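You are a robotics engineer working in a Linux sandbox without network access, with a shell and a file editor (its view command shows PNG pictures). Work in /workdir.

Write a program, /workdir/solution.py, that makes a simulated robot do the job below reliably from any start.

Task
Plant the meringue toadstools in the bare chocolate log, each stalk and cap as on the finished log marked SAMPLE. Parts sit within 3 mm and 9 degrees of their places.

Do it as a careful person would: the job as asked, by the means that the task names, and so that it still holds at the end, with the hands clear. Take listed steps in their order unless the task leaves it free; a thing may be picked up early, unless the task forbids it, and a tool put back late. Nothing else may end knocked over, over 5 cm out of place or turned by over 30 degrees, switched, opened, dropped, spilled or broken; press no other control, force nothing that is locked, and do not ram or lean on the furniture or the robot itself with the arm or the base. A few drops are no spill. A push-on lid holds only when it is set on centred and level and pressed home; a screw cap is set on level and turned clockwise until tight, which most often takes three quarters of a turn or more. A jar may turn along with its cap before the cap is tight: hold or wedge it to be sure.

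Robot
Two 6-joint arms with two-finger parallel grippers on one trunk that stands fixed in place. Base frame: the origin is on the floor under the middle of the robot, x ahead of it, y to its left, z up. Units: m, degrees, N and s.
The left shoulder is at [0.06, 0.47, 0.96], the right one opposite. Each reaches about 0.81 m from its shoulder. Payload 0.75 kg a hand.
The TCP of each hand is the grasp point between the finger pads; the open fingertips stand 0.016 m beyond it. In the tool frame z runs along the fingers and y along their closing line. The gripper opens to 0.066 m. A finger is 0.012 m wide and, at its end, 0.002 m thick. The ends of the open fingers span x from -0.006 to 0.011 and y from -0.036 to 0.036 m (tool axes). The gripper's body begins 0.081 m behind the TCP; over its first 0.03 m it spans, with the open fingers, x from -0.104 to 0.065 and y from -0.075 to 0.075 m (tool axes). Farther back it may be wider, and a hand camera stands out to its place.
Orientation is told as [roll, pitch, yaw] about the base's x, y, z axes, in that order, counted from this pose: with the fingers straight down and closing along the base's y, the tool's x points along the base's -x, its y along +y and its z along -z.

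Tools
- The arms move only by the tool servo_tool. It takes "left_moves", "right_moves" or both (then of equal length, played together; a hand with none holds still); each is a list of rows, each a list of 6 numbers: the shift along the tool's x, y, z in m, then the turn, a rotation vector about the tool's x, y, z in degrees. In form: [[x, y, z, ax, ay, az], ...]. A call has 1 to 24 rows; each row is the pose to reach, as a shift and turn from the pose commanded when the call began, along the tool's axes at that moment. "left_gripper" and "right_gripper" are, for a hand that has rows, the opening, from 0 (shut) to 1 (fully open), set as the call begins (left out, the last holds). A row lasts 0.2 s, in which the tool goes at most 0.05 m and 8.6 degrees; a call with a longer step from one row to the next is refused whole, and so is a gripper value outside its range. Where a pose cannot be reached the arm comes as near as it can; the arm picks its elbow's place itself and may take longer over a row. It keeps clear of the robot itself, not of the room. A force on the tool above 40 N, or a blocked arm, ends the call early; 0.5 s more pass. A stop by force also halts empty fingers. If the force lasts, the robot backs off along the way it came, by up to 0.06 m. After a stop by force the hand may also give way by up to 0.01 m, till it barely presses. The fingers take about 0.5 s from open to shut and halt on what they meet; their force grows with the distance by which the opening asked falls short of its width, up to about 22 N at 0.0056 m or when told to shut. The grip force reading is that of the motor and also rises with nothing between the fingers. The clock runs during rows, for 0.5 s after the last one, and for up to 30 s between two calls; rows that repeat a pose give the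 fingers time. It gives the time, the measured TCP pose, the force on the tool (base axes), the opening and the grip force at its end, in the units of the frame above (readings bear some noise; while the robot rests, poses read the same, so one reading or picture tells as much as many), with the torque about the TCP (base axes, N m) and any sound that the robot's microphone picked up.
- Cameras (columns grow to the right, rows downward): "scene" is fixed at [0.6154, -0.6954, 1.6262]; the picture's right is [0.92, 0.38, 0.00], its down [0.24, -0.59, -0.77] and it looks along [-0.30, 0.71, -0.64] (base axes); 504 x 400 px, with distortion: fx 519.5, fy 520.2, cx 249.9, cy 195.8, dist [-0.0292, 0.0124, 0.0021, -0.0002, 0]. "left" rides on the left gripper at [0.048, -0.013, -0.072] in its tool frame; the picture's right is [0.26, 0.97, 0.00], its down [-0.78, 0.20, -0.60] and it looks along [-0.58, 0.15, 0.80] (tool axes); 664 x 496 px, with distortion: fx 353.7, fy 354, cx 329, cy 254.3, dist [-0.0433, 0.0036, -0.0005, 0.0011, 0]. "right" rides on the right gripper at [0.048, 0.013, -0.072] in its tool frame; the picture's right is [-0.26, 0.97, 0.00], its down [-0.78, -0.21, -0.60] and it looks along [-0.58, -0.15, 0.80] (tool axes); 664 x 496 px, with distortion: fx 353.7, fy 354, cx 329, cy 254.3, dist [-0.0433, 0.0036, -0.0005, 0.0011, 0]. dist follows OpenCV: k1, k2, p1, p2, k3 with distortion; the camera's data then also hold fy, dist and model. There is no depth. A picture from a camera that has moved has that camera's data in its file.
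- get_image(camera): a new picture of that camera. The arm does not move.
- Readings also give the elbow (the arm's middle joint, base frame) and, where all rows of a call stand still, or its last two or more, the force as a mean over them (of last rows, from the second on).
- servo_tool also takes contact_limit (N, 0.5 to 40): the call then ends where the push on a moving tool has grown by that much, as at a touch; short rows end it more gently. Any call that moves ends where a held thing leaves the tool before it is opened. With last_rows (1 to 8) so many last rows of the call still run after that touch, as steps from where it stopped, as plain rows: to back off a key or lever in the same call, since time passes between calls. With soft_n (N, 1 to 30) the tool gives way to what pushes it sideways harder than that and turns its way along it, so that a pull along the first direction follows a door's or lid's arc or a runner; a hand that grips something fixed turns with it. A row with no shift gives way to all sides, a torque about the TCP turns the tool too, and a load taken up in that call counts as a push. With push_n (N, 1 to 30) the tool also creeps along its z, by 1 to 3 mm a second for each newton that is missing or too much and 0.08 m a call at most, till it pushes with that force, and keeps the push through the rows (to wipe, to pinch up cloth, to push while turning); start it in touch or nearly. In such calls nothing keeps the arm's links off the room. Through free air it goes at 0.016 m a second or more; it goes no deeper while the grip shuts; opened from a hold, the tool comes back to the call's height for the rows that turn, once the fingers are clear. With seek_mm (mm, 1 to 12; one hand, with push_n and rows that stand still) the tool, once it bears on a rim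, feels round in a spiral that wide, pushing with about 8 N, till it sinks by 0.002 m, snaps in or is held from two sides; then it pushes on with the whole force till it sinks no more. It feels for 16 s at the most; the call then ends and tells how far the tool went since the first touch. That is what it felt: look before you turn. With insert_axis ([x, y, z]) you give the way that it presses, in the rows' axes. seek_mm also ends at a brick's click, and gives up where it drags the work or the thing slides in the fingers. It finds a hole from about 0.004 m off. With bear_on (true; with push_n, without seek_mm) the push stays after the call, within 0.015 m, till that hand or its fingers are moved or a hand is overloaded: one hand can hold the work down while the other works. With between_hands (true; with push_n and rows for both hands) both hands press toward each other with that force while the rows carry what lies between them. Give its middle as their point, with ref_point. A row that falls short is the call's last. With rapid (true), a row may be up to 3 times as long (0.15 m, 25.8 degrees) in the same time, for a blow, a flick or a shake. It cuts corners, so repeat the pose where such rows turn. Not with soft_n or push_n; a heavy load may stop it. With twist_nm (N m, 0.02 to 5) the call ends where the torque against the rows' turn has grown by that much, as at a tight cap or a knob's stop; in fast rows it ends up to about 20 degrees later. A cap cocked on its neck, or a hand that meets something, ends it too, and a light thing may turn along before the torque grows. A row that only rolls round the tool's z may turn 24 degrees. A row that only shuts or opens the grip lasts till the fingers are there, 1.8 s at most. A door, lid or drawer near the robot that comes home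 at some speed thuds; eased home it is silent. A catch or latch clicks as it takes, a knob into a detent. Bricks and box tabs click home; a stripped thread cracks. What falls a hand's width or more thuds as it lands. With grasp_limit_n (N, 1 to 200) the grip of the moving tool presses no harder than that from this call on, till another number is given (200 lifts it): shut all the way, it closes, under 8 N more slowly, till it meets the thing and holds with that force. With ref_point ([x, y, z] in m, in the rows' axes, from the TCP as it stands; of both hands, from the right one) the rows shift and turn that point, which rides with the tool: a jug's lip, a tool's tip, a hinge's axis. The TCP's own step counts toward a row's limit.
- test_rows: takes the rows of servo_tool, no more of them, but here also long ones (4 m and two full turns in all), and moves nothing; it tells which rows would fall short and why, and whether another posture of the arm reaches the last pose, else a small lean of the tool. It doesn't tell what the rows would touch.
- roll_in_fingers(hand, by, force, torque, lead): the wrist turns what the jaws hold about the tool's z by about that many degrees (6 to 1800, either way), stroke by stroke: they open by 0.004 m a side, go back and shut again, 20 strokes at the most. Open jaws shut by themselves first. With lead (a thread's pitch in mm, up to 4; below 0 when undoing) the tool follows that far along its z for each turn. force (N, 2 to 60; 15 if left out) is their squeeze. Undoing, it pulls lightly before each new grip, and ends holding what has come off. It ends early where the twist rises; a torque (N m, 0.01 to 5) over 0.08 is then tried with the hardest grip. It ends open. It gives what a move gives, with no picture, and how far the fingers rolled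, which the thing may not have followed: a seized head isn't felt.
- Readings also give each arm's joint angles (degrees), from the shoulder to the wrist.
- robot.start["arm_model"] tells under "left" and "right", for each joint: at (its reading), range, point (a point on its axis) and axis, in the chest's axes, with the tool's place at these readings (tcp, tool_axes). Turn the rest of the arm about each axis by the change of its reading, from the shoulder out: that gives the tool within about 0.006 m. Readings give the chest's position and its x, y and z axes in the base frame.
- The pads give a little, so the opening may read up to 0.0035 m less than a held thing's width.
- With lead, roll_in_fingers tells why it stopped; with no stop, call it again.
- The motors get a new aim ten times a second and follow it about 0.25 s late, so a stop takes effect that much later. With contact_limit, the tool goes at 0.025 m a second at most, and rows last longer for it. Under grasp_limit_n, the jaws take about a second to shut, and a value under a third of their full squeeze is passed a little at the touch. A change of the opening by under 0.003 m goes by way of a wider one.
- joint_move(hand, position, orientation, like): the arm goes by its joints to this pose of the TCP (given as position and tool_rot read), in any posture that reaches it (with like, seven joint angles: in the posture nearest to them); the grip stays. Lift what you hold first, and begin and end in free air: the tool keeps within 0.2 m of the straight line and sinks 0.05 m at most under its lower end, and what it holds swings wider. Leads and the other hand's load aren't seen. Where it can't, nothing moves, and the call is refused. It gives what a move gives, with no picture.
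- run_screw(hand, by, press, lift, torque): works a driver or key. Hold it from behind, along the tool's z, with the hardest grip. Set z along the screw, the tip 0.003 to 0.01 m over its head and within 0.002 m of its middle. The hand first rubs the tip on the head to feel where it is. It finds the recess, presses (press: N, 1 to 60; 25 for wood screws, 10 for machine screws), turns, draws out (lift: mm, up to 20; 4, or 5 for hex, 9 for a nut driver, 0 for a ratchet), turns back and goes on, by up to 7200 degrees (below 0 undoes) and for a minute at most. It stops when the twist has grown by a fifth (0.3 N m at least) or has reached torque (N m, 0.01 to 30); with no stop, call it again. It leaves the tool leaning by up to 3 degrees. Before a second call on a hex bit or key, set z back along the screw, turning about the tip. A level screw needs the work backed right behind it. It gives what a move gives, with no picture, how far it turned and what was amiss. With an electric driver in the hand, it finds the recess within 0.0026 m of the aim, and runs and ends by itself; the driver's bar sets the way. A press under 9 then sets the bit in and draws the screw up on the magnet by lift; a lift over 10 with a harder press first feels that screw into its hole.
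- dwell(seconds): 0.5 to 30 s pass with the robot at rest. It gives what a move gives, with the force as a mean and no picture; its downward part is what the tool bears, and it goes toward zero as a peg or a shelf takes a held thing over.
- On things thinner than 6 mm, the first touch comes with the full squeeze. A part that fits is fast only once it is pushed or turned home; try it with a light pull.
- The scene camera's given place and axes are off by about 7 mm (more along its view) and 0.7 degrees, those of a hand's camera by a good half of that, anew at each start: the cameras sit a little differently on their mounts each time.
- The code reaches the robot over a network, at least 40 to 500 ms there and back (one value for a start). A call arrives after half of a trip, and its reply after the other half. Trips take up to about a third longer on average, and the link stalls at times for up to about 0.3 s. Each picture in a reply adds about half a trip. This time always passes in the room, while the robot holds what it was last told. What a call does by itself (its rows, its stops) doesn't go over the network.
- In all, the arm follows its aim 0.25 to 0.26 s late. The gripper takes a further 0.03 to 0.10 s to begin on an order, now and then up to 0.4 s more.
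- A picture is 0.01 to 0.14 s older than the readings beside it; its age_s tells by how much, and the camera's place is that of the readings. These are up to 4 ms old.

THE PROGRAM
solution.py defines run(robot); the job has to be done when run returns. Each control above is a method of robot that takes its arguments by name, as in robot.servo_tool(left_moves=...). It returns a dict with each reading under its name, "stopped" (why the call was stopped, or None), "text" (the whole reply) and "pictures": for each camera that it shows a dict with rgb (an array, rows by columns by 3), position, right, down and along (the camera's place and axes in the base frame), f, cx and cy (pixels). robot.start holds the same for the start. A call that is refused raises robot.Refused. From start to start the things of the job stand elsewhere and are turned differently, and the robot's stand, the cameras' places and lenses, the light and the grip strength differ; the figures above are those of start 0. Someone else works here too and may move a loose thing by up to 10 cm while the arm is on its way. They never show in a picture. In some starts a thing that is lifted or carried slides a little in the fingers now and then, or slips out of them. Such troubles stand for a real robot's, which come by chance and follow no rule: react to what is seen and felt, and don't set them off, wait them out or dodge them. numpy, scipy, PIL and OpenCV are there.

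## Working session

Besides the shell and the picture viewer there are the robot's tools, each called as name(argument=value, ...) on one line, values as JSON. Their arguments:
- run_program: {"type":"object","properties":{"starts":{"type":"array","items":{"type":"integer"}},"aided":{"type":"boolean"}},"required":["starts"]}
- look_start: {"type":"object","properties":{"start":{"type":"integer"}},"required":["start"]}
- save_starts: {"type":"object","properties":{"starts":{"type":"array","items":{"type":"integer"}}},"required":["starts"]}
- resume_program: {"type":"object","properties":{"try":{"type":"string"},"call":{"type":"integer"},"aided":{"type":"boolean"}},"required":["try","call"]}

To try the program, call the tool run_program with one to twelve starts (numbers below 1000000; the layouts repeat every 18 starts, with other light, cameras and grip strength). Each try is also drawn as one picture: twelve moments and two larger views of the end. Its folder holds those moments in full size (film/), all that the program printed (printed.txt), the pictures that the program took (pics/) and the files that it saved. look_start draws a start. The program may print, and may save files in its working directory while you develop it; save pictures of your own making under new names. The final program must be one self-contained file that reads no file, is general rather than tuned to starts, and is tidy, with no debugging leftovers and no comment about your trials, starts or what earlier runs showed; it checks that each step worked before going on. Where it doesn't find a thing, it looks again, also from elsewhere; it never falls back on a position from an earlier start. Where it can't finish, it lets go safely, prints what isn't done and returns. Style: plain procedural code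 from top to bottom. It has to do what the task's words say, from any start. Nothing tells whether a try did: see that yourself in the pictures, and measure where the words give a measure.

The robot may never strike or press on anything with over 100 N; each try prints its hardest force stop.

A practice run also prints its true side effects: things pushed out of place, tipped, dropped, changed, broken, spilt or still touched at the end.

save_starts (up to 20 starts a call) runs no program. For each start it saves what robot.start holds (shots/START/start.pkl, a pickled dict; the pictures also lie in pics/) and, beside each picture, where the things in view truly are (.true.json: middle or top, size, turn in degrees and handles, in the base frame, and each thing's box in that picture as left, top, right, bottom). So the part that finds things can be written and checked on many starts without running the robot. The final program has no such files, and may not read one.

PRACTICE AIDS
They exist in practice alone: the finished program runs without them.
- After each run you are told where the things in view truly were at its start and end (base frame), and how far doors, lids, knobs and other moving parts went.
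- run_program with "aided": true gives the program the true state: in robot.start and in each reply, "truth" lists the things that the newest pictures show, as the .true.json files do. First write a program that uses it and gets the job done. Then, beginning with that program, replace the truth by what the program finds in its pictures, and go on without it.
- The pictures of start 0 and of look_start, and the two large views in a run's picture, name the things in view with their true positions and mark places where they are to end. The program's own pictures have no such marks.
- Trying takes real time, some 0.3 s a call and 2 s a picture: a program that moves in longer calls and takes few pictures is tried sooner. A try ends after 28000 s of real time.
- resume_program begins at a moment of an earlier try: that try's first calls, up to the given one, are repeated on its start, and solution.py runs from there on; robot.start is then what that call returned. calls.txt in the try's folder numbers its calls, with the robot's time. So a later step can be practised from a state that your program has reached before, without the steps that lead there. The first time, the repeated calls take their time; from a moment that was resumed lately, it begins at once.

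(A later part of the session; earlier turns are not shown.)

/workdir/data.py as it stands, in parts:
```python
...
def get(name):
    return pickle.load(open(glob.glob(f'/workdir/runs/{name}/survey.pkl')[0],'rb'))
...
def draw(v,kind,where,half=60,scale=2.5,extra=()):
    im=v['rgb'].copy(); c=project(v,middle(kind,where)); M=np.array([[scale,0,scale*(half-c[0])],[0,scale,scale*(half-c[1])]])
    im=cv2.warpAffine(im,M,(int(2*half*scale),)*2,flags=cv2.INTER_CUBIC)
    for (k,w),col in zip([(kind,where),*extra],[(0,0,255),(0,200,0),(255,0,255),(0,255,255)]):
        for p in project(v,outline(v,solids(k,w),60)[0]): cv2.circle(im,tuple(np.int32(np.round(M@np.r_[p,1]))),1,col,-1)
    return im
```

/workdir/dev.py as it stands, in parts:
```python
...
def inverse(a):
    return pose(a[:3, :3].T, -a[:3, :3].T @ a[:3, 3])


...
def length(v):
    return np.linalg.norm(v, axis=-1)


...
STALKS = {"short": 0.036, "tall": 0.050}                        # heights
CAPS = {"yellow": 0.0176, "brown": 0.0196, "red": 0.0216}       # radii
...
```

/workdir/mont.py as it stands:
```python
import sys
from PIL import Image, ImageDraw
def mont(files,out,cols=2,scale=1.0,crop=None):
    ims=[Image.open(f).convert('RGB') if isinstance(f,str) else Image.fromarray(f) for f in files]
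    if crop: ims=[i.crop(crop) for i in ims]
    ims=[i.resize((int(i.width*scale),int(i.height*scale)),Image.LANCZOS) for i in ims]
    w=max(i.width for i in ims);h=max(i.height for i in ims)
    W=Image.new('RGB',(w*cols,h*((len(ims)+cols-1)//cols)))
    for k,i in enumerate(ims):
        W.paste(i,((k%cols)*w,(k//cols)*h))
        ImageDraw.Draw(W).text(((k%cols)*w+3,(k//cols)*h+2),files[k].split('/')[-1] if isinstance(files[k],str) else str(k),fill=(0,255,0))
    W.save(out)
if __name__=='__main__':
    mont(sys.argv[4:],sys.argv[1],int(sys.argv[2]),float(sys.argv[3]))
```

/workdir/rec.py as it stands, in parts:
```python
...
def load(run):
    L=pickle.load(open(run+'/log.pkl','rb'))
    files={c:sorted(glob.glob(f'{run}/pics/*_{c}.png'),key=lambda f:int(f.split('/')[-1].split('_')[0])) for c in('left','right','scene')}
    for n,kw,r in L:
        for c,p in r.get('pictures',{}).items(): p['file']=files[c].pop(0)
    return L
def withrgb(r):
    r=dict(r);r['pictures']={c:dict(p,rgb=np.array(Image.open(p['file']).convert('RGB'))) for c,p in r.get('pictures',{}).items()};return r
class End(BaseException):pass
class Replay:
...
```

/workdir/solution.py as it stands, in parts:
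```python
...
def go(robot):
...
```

resume_program(try="010_start1", call=43, aided=true)

```text
start 1: the program ran to its end; ended at 651 s after 253 calls; force stops 0; side effects: none; picture: runs/012_start1/film.png
truly, at the start (base frame, m): bare chocolate log middle [0.49, 0.01, 0.918], turned -90.0 degrees; tall toadstool stalk middle [0.321, -0.232, 0.925], turned 131.0 degrees; red toadstool cap middle [0.513, -0.225, 0.909], turned 160.0 degrees; short toadstool stalk middle [0.246, -0.006, 0.918], turned -119.0 degrees; yellow toadstool cap middle [0.358, -0.031, 0.917], turned -162.0 degrees; tall toadstool stalk middle [0.33, 0.235, 0.925], turned 153.0 degrees; brown toadstool cap middle [0.364, 0.071, 0.917], turned 76.0 degrees; short toadstool stalk middle [0.588, 0.012, 0.918], turned -37.0 degrees; red toadstool cap middle [0.295, 0.307, 0.909], turned 129.0 degrees; tall toadstool stalk middle [0.3, -0.102, 0.933], turned 158.0 degrees; yellow toadstool cap middle [0.396, 0.213, 0.909], turned 160.0 degrees; marble meringue board middle [0.335, -0.01, 0.904], turned -90.0 degrees; finished toadstool log middle [0.5, 0.34, 0.941], turned -90.0 degrees
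truly, at the end (base frame, m): bare chocolate log middle [0.49, 0.01, 0.918], turned -90.0 degrees; red toadstool cap middle [0.513, -0.225, 0.909], turned 160.0 degrees; yellow toadstool cap middle [0.481, 0.058, 0.959], turned -122.0 degrees; tall toadstool stalk middle [0.499, 0.107, 0.947], turned 154.0 degrees; brown toadstool cap middle [0.497, 0.009, 0.973], turned 46.0 degrees; red toadstool cap middle [0.483, -0.039, 0.959], turned 159.0 degrees; tall toadstool stalk middle [0.497, -0.086, 0.947], turned 149.0 degrees; yellow toadstool cap middle [0.497, -0.085, 0.973], turned -174.0 degrees; marble meringue board middle [0.335, -0.01, 0.904], turned -90.0 degrees; unpainted meringue mushroom cap middle [0.747, -0.116, 0.91], turned -92.0 degrees; unpainted meringue drop middle [0.773, -0.085, 0.909], turned -81.0 degrees; unpainted meringue drop middle [0.767, -0.165, 0.91], turned -80.0 degrees; unpainted meringue mushroom cap middle [0.751, -0.23, 0.91], turned -84.0 degrees; unpainted meringue mushroom cap middle [0.793, -0.128, 0.911], turned -86.0 degrees; unpainted meringue drop middle [0.787, -0.178, 0.91], turned -82.0 degrees; unpainted meringue drop middle [0.761, -0.273, 0.909], turned -91.0 degrees
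0.1   0.1] [ 1.8 -2.7  2.5]
  mouth [ 1.1  0.5 -3.8 -0.1 -0.2  0.1] [ 1.2 -1.8  3.5]
  down [-0.  -0.  -1.9  0.  -0.  -0.1] [  9.  -11.    2.2]
  held [ 0.2 -0.  -0.   0.2  1.4 -0.2] 1.55 0.0328
  left [-2.1  0.4  2.3 -0.9  0.3  0. ] 1.55
red1 l 3.0 t40 o57 call 175
  seen red [ 0.   0.8 -0.2  0.2 -0.5 -0.1] 1.46
  seen red [ 0.4 -0.2 -0.9 -0.3 -1.2  0.2] 1.67
  at grip [-0.3 -0.4 -0.5 -0.2  0.1 -0.1]
  width 0.0407
  held [-1.3  0.1  0.8 -0.1  1.1  0.1] 1.5 0.0407
  held [ 0.1  0.2  0.4 -0.3  0.4  0.4] 1.47 0.0407
  log [0. 0. 0.] 0.0
  stalk [-1.4 -0.3 -0. ] 1.45 0.5099915695408813
  held [-0.1  0.2  0.2 -0.2  0.   0.3] 1.47 0.0407
  log [0. 0. 0.] 0.0
  stalk [-1.9 -0.2  0.3] 1.6 0.38913103043511
  above [  0.4   0.1 -11.8   0.3  -0.   -0.3] [  8.  -12.5   1.2]
  mouth [-1.7 -1.2 -2.2  0.   0.2 -0.2] [-0.9  1.3  1.6]
  down [ 0.8  1.1  0.7 -0.3 -0.   0. ] [-2.6  5.6  0.7]
  held [ 0.2 -0.  -0.1 -0.   0.4  0.1] 1.44 0.0407
  left [ 1.7 -0.2 -0.4 -0.5  1.3  0.5] 1.68
brown2 r 0.8 t40 o53 call 200
  seen brown [ 0.  -0.1  0.8  0.2  0.1 -0.1] 1.31
  seen brown [ 0.3  0.5 -0.6 -0.3 -1.6 -0.1] 1.23
  at grip [-0.  -0.3 -0.4  0.  -0.2  0. ]
  width 0.0368
  held [-2.  -0.3 -0.6 -0.4  2.5  0.4] 0.92 0.0368
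  held [-0.3  0.   0.6 -0.2 -0.7  0.1] 1.02 0.0368
  log [0. 0. 0.] 0.0
  stalk [-1.6 -0.3 -0.4] 1.62 0.8920672241022962
  held [-0.2  0.   0.3 -0.1 -0.3 -0.1] 1.04 0.0368
  log [-0.2  0.  -0. ] 0.1
  stalk [-1.9 -0.5 -0.7] 1.72 0.19971535466497856
  above [  0.3  -0.  -10.6  -0.2  -0.4  -0.4] [ 3.8  6.1 -0.8]
  mouth [-1.1 -0.4 -5.5 -0.2  0.1 -0.2] [0.4 0.4 3.2]
  down [-1.2 -0.1 -1.8 -0.1 -0.1  0.3] [-1.4 -1.8  2.3]
  held [ 0.2  0.2 -0.  -0.2  0.7  0.1] 1.01 0.0368
  left [-0.3 -0.6 -0.1  0.5  0.9  0.4] 1.53
yellow0 l 4.2 t50 o49 call 228
  seen yellow [ 0.7  1.   0.9 -0.2  0.1 -0.1] 1.37
  seen yellow [-0.3  0.5 -0.7 -0.6 -0.7  0. ] 1.58
  at grip [-0.  -0.4  0.4 -0.2 -0.2  0.1]
  width 0.0332
  held [-2.2  0.   1.  -0.5  1.5  0.6] 1.48 0.0332
  held [-0.7 -0.   1.7 -0.2 -0.2  0.5] 1.57 0.0332
  log [0. 0. 0.] 0.0
  stalk [-1.   0.5 -0.7] 1.46 0.8052346036961562
  held [-0.5 -0.1  0.7  0.1 -0.9 -0.2] 1.52 0.0332
  log [0. 0. 0.] 0.0
  stalk [-0.5  0.  -1.2] 1.58 0.5682694737185562
  above [  0.3   0.1 -11.6  -0.   -0.2   0.3] [-8.  11.6 -2.7]
  mouth [ 0.2 -0.1 -3.3  0.1 -0.   0.2] [ 2.4 -2.7  3.3]
  down [ 0.3 -0.5  0.  -0.3 -0.2 -0.4] [-5.8  8.6  0.8]
  held [-0.2  0.1  0.4 -0.1 -0.3 -0.1] 1.61 0.0332
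  left [-1.3  2.1  0.7  1.4  1.6  0.2] 1.69
no plan
```

```bash
cd /workdir; grep -v "seen\|log \[" runs/012_start1/printed.txt | head -64 | cut -c1-90; python - <<'EOF'
from data import *; import rec
L=pickle.load(open('runs/012_start1/log.pkl','rb'))
seen={}
for n,kw,r in L:
    for o in r.get('truth') or []:
        if ('stalk' in o['name'] or 'toadstool cap' in o['name']) and abs(o['centre'][0]-.49)<.015 and abs(o['centre'][1])<.13: seen[(o['name'],round(o['centre'][1]/.048))]=o
for k,o in seen.items(): print(k,o['centre'],o['tilt'],o['foot_top_z'])
EOF
```

```text
short3 l 0.1 t25 o32 call 1
  at grip [ 0.3 -0.6 -0.3 -0.2  0.2 -0.3]
  width 0.0157
  held [-1.7  0.3 -0.  -0.9 -1.4  0.3] 0.94 0.0157
  held [ 0.1 -0.1  0.3 -0.   0.9  0.2] 1.3 0.0157
  held [ 0.  -0.   0.3  0.1  0.9  0. ] 1.31 0.0157
  above [  0.2  -0.3 -16.7  -0.   -0.1   0. ] [ 6.5 -6.2  0.4]
  mouth [  0.5   0.3 -10.1   0.1   0.2   0.1] [ 2.5 -1.   3.1]
  down [-0.   0.8 -1.6  0.1  0.3  0. ] [ 2.  -1.2  3.5]
  held [-0.3  0.1  0.2 -0.   0.2  0. ] 0.61 0.0157
  left [-2.7  2.1  1.3  0.2  0.  -0.2] 1.53
short1 l 5.8 t40 o32 call 25
  at grip [ 0.3  0.6 -0.6 -0.1 -0.2  0.4]
  width 0.016
  held [-0.8  0.4  0.5  0.  -0.3  0.3] 1.11 0.016
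  held [ 1.2  0.  -1.1  0.   1.8  0.1] 1.2 0.0159
  held [ 0.2 -0.1 -0.5  0.1  0.2 -0.1] 1.18 0.0159
  above [  0.3  -0.2 -15.7  -0.2   0.3  -0.1] [ 5.1 -9.  -0.7]
  mouth [ 0.4  1.  -9.   0.1  0.  -0.2] [ 0.8 -3.7  2.8]
  down [-0.2  1.5 -2.4  0.2  0.1 -0.1] [ 1.  -3.   3.5]
  held [-0.2  0.   0.  -0.   0.   0. ] 0.58 0.0159
  left [-3.2  1.9  0.7  0.3 -0.1  0.1] 1.5
tall4 l 0.1 t20 o32 call 54
  at grip [-0.3 -0.4  0.4 -0.3 -0.1 -0. ]
  width 0.0151
  held [-1.3  0.4 -0.6 -0.2  0.6  0.1] 1.25 0.0151
  held [-0.  -0.1  0.6  0.4  0.6 -0.1] 1.36 0.0151
  held [-0.1 -0.   0.6  0.2  1.1 -0. ] 1.44 0.0151
  above [ -0.1  -0.1 -15.4  -0.2  -0.3  -0.2] [-3.4  3.1 -1.1]
  mouth [  0.3  -0.  -10.9   0.   -0.2  -0.2] [ 6.6 -6.5  0.3]
  down [-1.6  0.1 -2.1  0.1  0.2  0.3] [ 1.6 -1.2  3.5]
  held [-0.7  0.   0.6  0.  -0.1 -0. ] 0.96 0.0151
  left [-2.3  2.3  0.6  0.9  0.8  0.2] 1.59
tall0 r 0.1 t25 o32 call 82
  at grip [-0.3 -0.1 -0.3  0.1  0.2  0. ]
  width 0.0149
  held [ 0.7 -0.2  0.5 -0.1  0.4 -0. ] 0.96 0.0149
  held [ 0.2 -0.1  0.1  0.2  0.6 -0.1] 1.21 0.0149
  held [-0.1  0.1  0.3 -0.1  0.5  0. ] 1.31 0.0149
  above [ -0.4  -0.  -14.8   0.2  -0.4   0. ] [8.9 8.3 0.3]
  mouth [ 0.4  0.8 -8.6  0.2 -0.2  0.1] [7.8 6.  0.8]
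  down [ 0.7  0.3 -0.8 -0.1 -0.   0.2] [0.4 1.2 2.4]
  held [-0.9  0.   0.8 -0.1 -1.1 -0. ] 0.86 0.0148
  left [-2.6 -2.   0.2 -0.8  0.6 -0. ] 1.58
tall2 r 1.4 t35 o32 call 111
  at grip [ 0.6 -0.2  0.6  0.3 -0.3 -0.1]
  width 0.0148
  held [-0.3 -0.4  0.2  0.4 -0.4 -0.3] 0.8 0.0148
  held [ 0.2  0.   0.2 -0.3  0.4  0.2] 0.94 0.0148
  held [-0.1  0.   0.5  0.1  0.4 -0. ] 1.02 0.0148
  above [  0.1  -0.5 -17.   -0.2  -0.    0.1] [-1.1 -2.4  1.5]
  mouth [-0.9  0.1 -9.2  0.2  0.1  0.1] [1.5 0.3 3.2]
  down [-0.1 -0.1 -2.7 -0.2  0.   0.2] [8.  8.  0.3]
  held [-1.1  0.   0.8 -0.  -0.6  0.1] 0.91 0.0148
  left [-2.1 -1.7 -0.3 -0.4  0.3 -0.1] 1.6
yellow3 l 0.5 t25 o49 call 139
  at grip [ 0.7 -0.   0.2 -0.2 -0.5  0.1]
  width 0.0329
  held [ 0.9  0.1  3.   0.2  1.  -0. ] 1.5 0.0328
  held [-0.8  0.   1.6  0.4 -2.   0. ] 1.54 0.0329
  stalk [-0.8 -0.3  0. ] 1.5 0.5545431138896874
  held [-0.   0.1  0.2 -0.1  0.1  0.1] 1.53 0.0328
  stalk [-0.7  0.4  0.3] 1.59 0.508298417560599
  above [ -0.1  -0.8 -10.9  -0.1   0.1   0.1] [ 1.8 -2.7  2.5]
('short toadstool stalk', 1) [0.481, 0.058, 0.94] 0 [0.922, 0.958]
('short toadstool stalk', -1) [0.483, -0.039, 0.94] 0 [0.922, 0.958]
('tall toadstool stalk', 2) [0.499, 0.107, 0.947] 0 [0.922, 0.972]
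('tall toadstool stalk', -2) [0.497, -0.086, 0.947] 0 [0.922, 0.972]
('tall toadstool stalk', 0) [0.497, 0.01, 0.947] 0 [0.922, 0.972]
('yellow toadstool cap', 1) [0.481, 0.058, 0.959] 0 [0.95, 0.969]
('red toadstool cap', 0) [0.486, -0.018, 1.004] 2 [0.993, 1.014]
('red toadstool cap', -1) [0.483, -0.039, 0.959] 0 [0.95, 0.969]
('brown toadstool cap', 0) [0.497, 0.009, 0.973] 0 [0.964, 0.983]
('yellow toadstool cap', -2) [0.497, -0.085, 0.973] 0 [0.964, 0.983]
```

View /workdir/runs/012_start1/film.png

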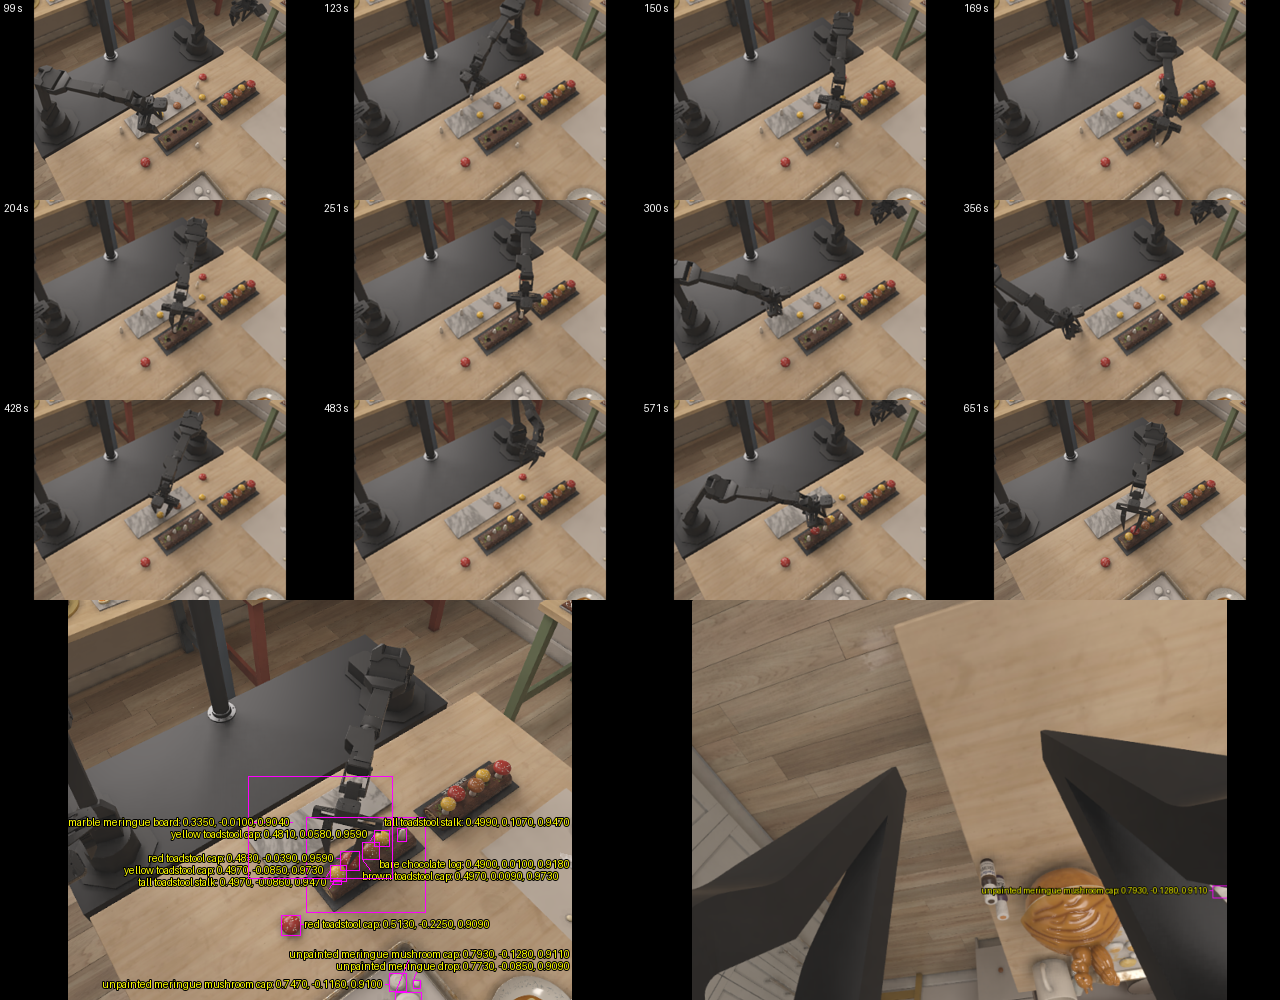

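```bash
cd /workdir
python - <<'EOF'
from data import *; import rec
L=pickle.load(open('runs/012_start1/log.pkl','rb'))
holes=[np.array([.49+.008*(-1)**k,.01-.096+.048*k]) for k in range(5)]
last=None
for i,(n,kw,r) in enumerate(L):
    if n!='servo_tool': continue
    h='left' if 'left_moves' in kw else 'right'
    p=np.array(r[h+'_position']); w=r[h+'_grip_width']
    T=[o for o in r.get('truth') or [] if ('stalk' in o['name'] or 'toadstool cap' in o['name'])]
    d=[length(p[:2]-x) for x in holes]; k=np.argmin(d)
    if d[k]<.02 and p[2]<1.02:
        near=[o for o in T if length(np.array(o['centre'][:2])-holes[k])<.01]
        s=' '.join('%s %s z%d t%d'%(o['name'][:3],np.round((np.array(o['centre'][:2])-holes[k])*1000).astype(int),o['foot_top_z'][0]*1000-900,o['tilt']) for o in near)
        if k!=last: print()
        if i>138 or i<25 or 0: print(i,h[0],k,round(w*1000),s,end=' | ')
        last=k
EOF
```

```text
13 l 3 16 sho [1 0] z64 t2 | 15 l 3 16 sho [1 2] z50 t1 | 17 l 3 16 sho [0 2] z40 t1 | 18 l 3 16 sho [0 1] z40 t1 | 19 l 3 16 sho [-1  0] z33 t1 | 20 l 3 16 sho [0 0] z25 t1 | 22 l 3 26 sho [-1  0] z22 t0 | 23 l 3 26 sho [-1  0] z22 t0 | 




156 l 3 33 sho [-1  0] z22 t0 yel [1 0] z85 t0 | 158 l 3 33 sho [-1  0] z22 t0 yel [-2  0] z71 t3 | 160 l 3 33 sho [-1  0] z22 t0 yel [-1  0] z62 t4 | 161 l 3 33 sho [-1  0] z22 t0 yel [-2  2] z58 t4 | 162 l 3 33 sho [-1  0] z22 t0 yel [-1  1] z63 t3 | 163 l 3 33 sho [-1  0] z22 t0 yel [-1  1] z61 t4 | 164 l 3 33 sho [-1  0] z22 t0 yel [-2  1] z60 t4 | 165 l 3 33 sho [-1  0] z22 t0 yel [-2  0] z60 t4 | 166 l 3 33 sho [-1  0] z22 t0 yel [-1  0] z62 t3 | 167 l 3 33 sho [-1  0] z22 t0 yel [-3  2] z62 t4 | 168 l 3 33 sho [-1  0] z22 t0 yel [-2  1] z61 t3 | 169 l 3 33 sho [-1  0] z22 t1 yel [-3  0] z54 t4 | 170 l 3 33 sho [-1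  0] z22 t1 yel [-2  1] z52 t4 | 172 l 3 44 sho [-1  0] z22 t0 yel [-1  0] z50 t0 | 173 l 3 44 sho [-1  0] z22 t0 yel [-1  0] z50 t0 | 
189 l 1 41 sho [-1 -1] z22 t0 red [2 1] z89 t2 | 191 l 1 41 sho [-1 -1] z22 t0 red [-1 -1] z70 t2 | 193 l 1 41 sho [-1 -1] z22 t0 red [-3  0] z62 t2 | 194 l 1 41 sho [-1  0] z22 t2 red [-1  2] z53 t2 | 195 l 1 41 sho [-2 -1] z21 t8 red [-4  0] z50 t1 | 197 l 1 52 sho [ 1 -1] z22 t0 red [ 1 -1] z50 t0 | 198 l 1 52 sho [ 1 -1] z22 t0 red [ 1 -1] z50 t0 | 
216 r 2 37 tal [-1  0] z22 t0 bro [-1 -1] z85 t3 | 218 r 2 37 tal [-1  0] z22 t0 bro [-2 -1] z75 t3 | 219 r 2 37 tal [-1  0] z22 t0 bro [-2 -3] z73 t2 | 220 r 2 37 tal [-1  0] z22 t0 bro [-2 -2] z74 t2 | 221 r 2 37 tal [-1  0] z22 t0 bro [-3 -1] z75 t2 | 222 r 2 37 tal [-1  0] z22 t0 bro [-1 -1] z69 t3 | 223 r 2 37 tal [-1  0] z22 t0 bro [-1 -1] z66 t2 | 225 r 2 48 tal [-1  0] z22 t0 bro [-1 -1] z64 t0 | 
245 l 0 33 tal [-1  0] z22 t0 yel [-2  3] z82 t4 | 247 l 0 33 tal [-1  0] z22 t0 yel [-2  2] z74 t3 | 248 l 0 33 tal [-1  0] z22 t1 yel [-2  2] z66 t3 | 249 l 0 33 tal [-1  1] z21 t2 yel [-2  2] z63 t2 | 251 l 0 43 tal [-1  0] z22 t0 yel [-1  1] z64 t0 | 252 l 0 43 tal [-1  0] z22 t0 yel [-1  1] z64 t0 | 
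```

```bash
cd /workdir; ls runs/012_start1/pics | grep png | tail -32 | tr '\n' ' '; python mont.py v/m.png 4 0.6 $(ls runs/012_start1/pics/*.png | tail -28 | head -16)
```

```text
202_right.png 204_right.png 214_right.png 217_right.png 224_left.png 226_left.png 236_left.png 238_left.png 240_left.png 253_left.png 256_left.png 261_left.png 263_left.png 270_left.png 274_left.png 276_left.png 280_left.png 283_left.png 290_right.png 292_right.png 298_right.png 301_right.png 303_right.png 310_right.png 313_right.png 320_left.png 322_left.png 328_left.png 332_left.png 334_left.png 338_left.png 341_left.png 
```

View /workdir/v/m.png

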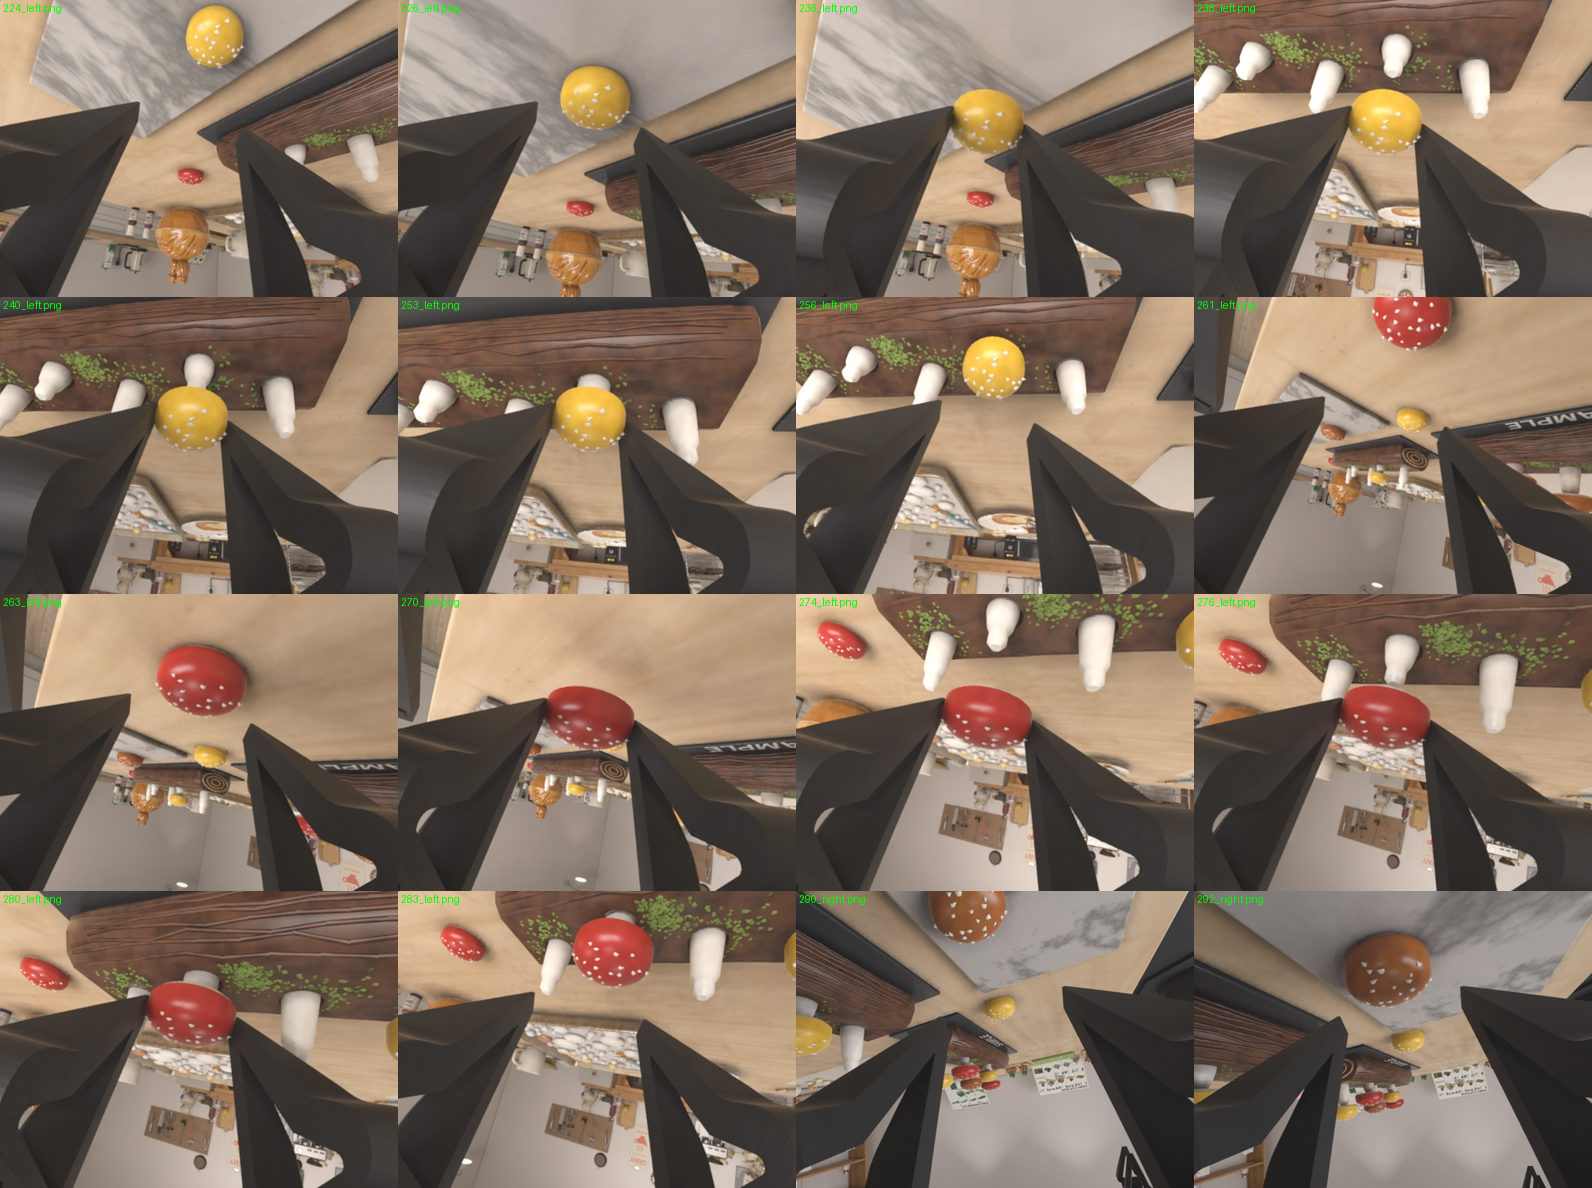

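```bash
cd /workdir; python - <<'EOF'
s=open('rec.py').read()
s=s.replace('''    for n,kw,r in L:
        for c,p in r.get('pictures',{}).items(): p['file']=files[c].pop(0)
''','''    for n,kw,r in L[::-1]:
        for c,p in r.get('pictures',{}).items():
            if files[c]: p['file']=files[c].pop()
''').replace("for c,p in r.get('pictures',{}).items()};return r\nclass End","for c,p in r.get('pictures',{}).items() if 'file' in p};return r\nclass End")
open('rec.py','w').write(s)
EOF
cat > an14.py <<'EOF'
import dev,rec,pickle,sys,io,contextlib,numpy as np
import solution
R=rec.Replay('runs/012_start1'); D=[]
KEYS=("q","camera","opening","rgb","focal","centre","dist","marble","arm")
def tap(name):
    f=getattr(dev,name)
    def g(*a,**k):
        r=f(*a,**k); v=a[0] if name=='in_hand' else a[0][-1]
        D.append(dict(name=name,view={k:v[k] for k in KEYS},args=a[1:],result=r,truth=R.last.get('truth'),call=R.i)); return r
    setattr(dev,name,g)
tap('in_hand'); tap('refit')
R.log=[]
try:
    with contextlib.redirect_stdout(io.StringIO()): solution.go(R)
except rec.End as e: print(e)
print(len(D)); pickle.dump(D,open('v/D12.pkl','wb'))
EOF
time python an14.py; python - <<'EOF'
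from data import *; from mont import mont
D=pickle.load(open('v/D12.pkl','rb')); ims=[]
for d in D:
    if d['name']=='in_hand' and d['args'][0] in STALKS:
        v=dict(d['view']); v['camera']=inverse(v['arm']['tool_in_camera']); k=d['args'][0]
        ims.append(draw(v,k,d['result'][0],half=85,scale=1.7))
mont(ims,'v/m.png',4 if 0 else 5)
print(len(ims))
EOF
```

```text
71
20
real	0m47.804s
user	0m45.873s
sys	0m0.948s
```

View /workdir/v/m.png

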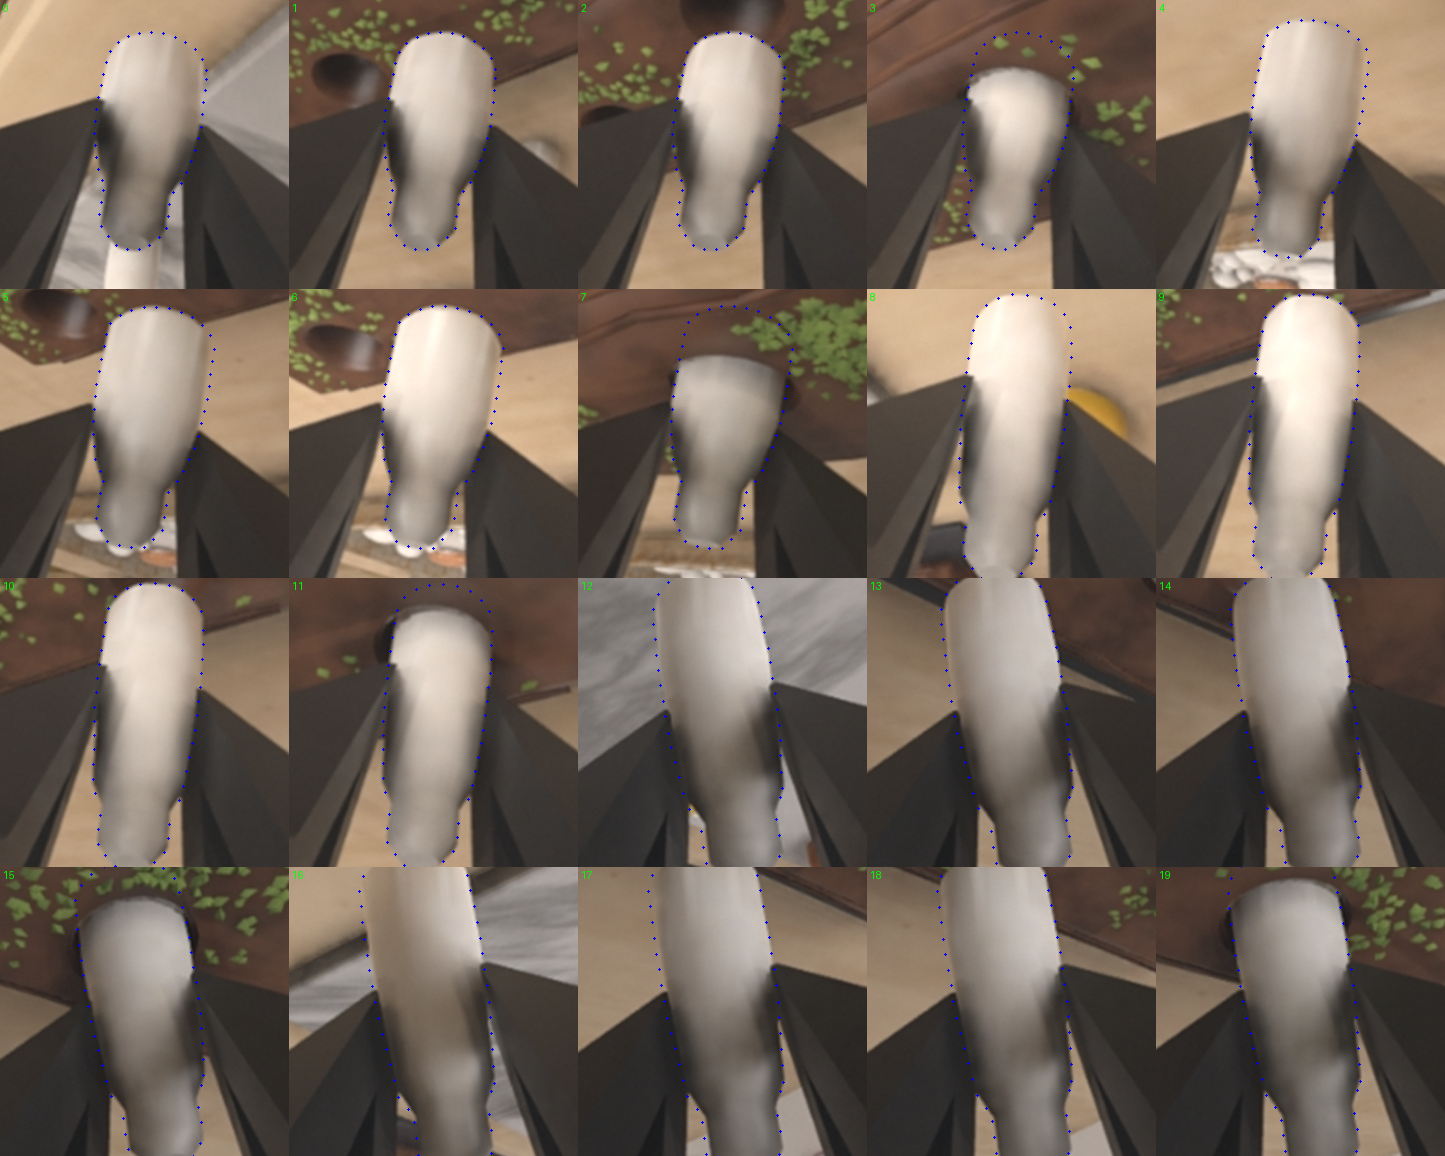

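```bash
cd /workdir; python - <<'EOF'
from data import *; from mont import mont
D=pickle.load(open('v/D12.pkl','rb')); ims=[]
for d in D:
    if d['name']=='in_hand' and d['args'][0] in CAPS and len(ims)<16:
        v=dict(d['view']); v['camera']=inverse(v['arm']['tool_in_camera']); k=d['args'][0]
        ims.append(draw(v,k,d['result'][0],half=85,scale=2))
ims=ims[1::2]
for d in D:
    if d['name']=='refit' and d['args'][0] in STALKS and len(d['args'])>4 and d['call']>130:
        ims.append(draw(d['view'],d['args'][0],d['result'][0],half=57,scale=3))
mont(ims[:16],'v/m.png',4)
EOF
```

```text
(no output)
```

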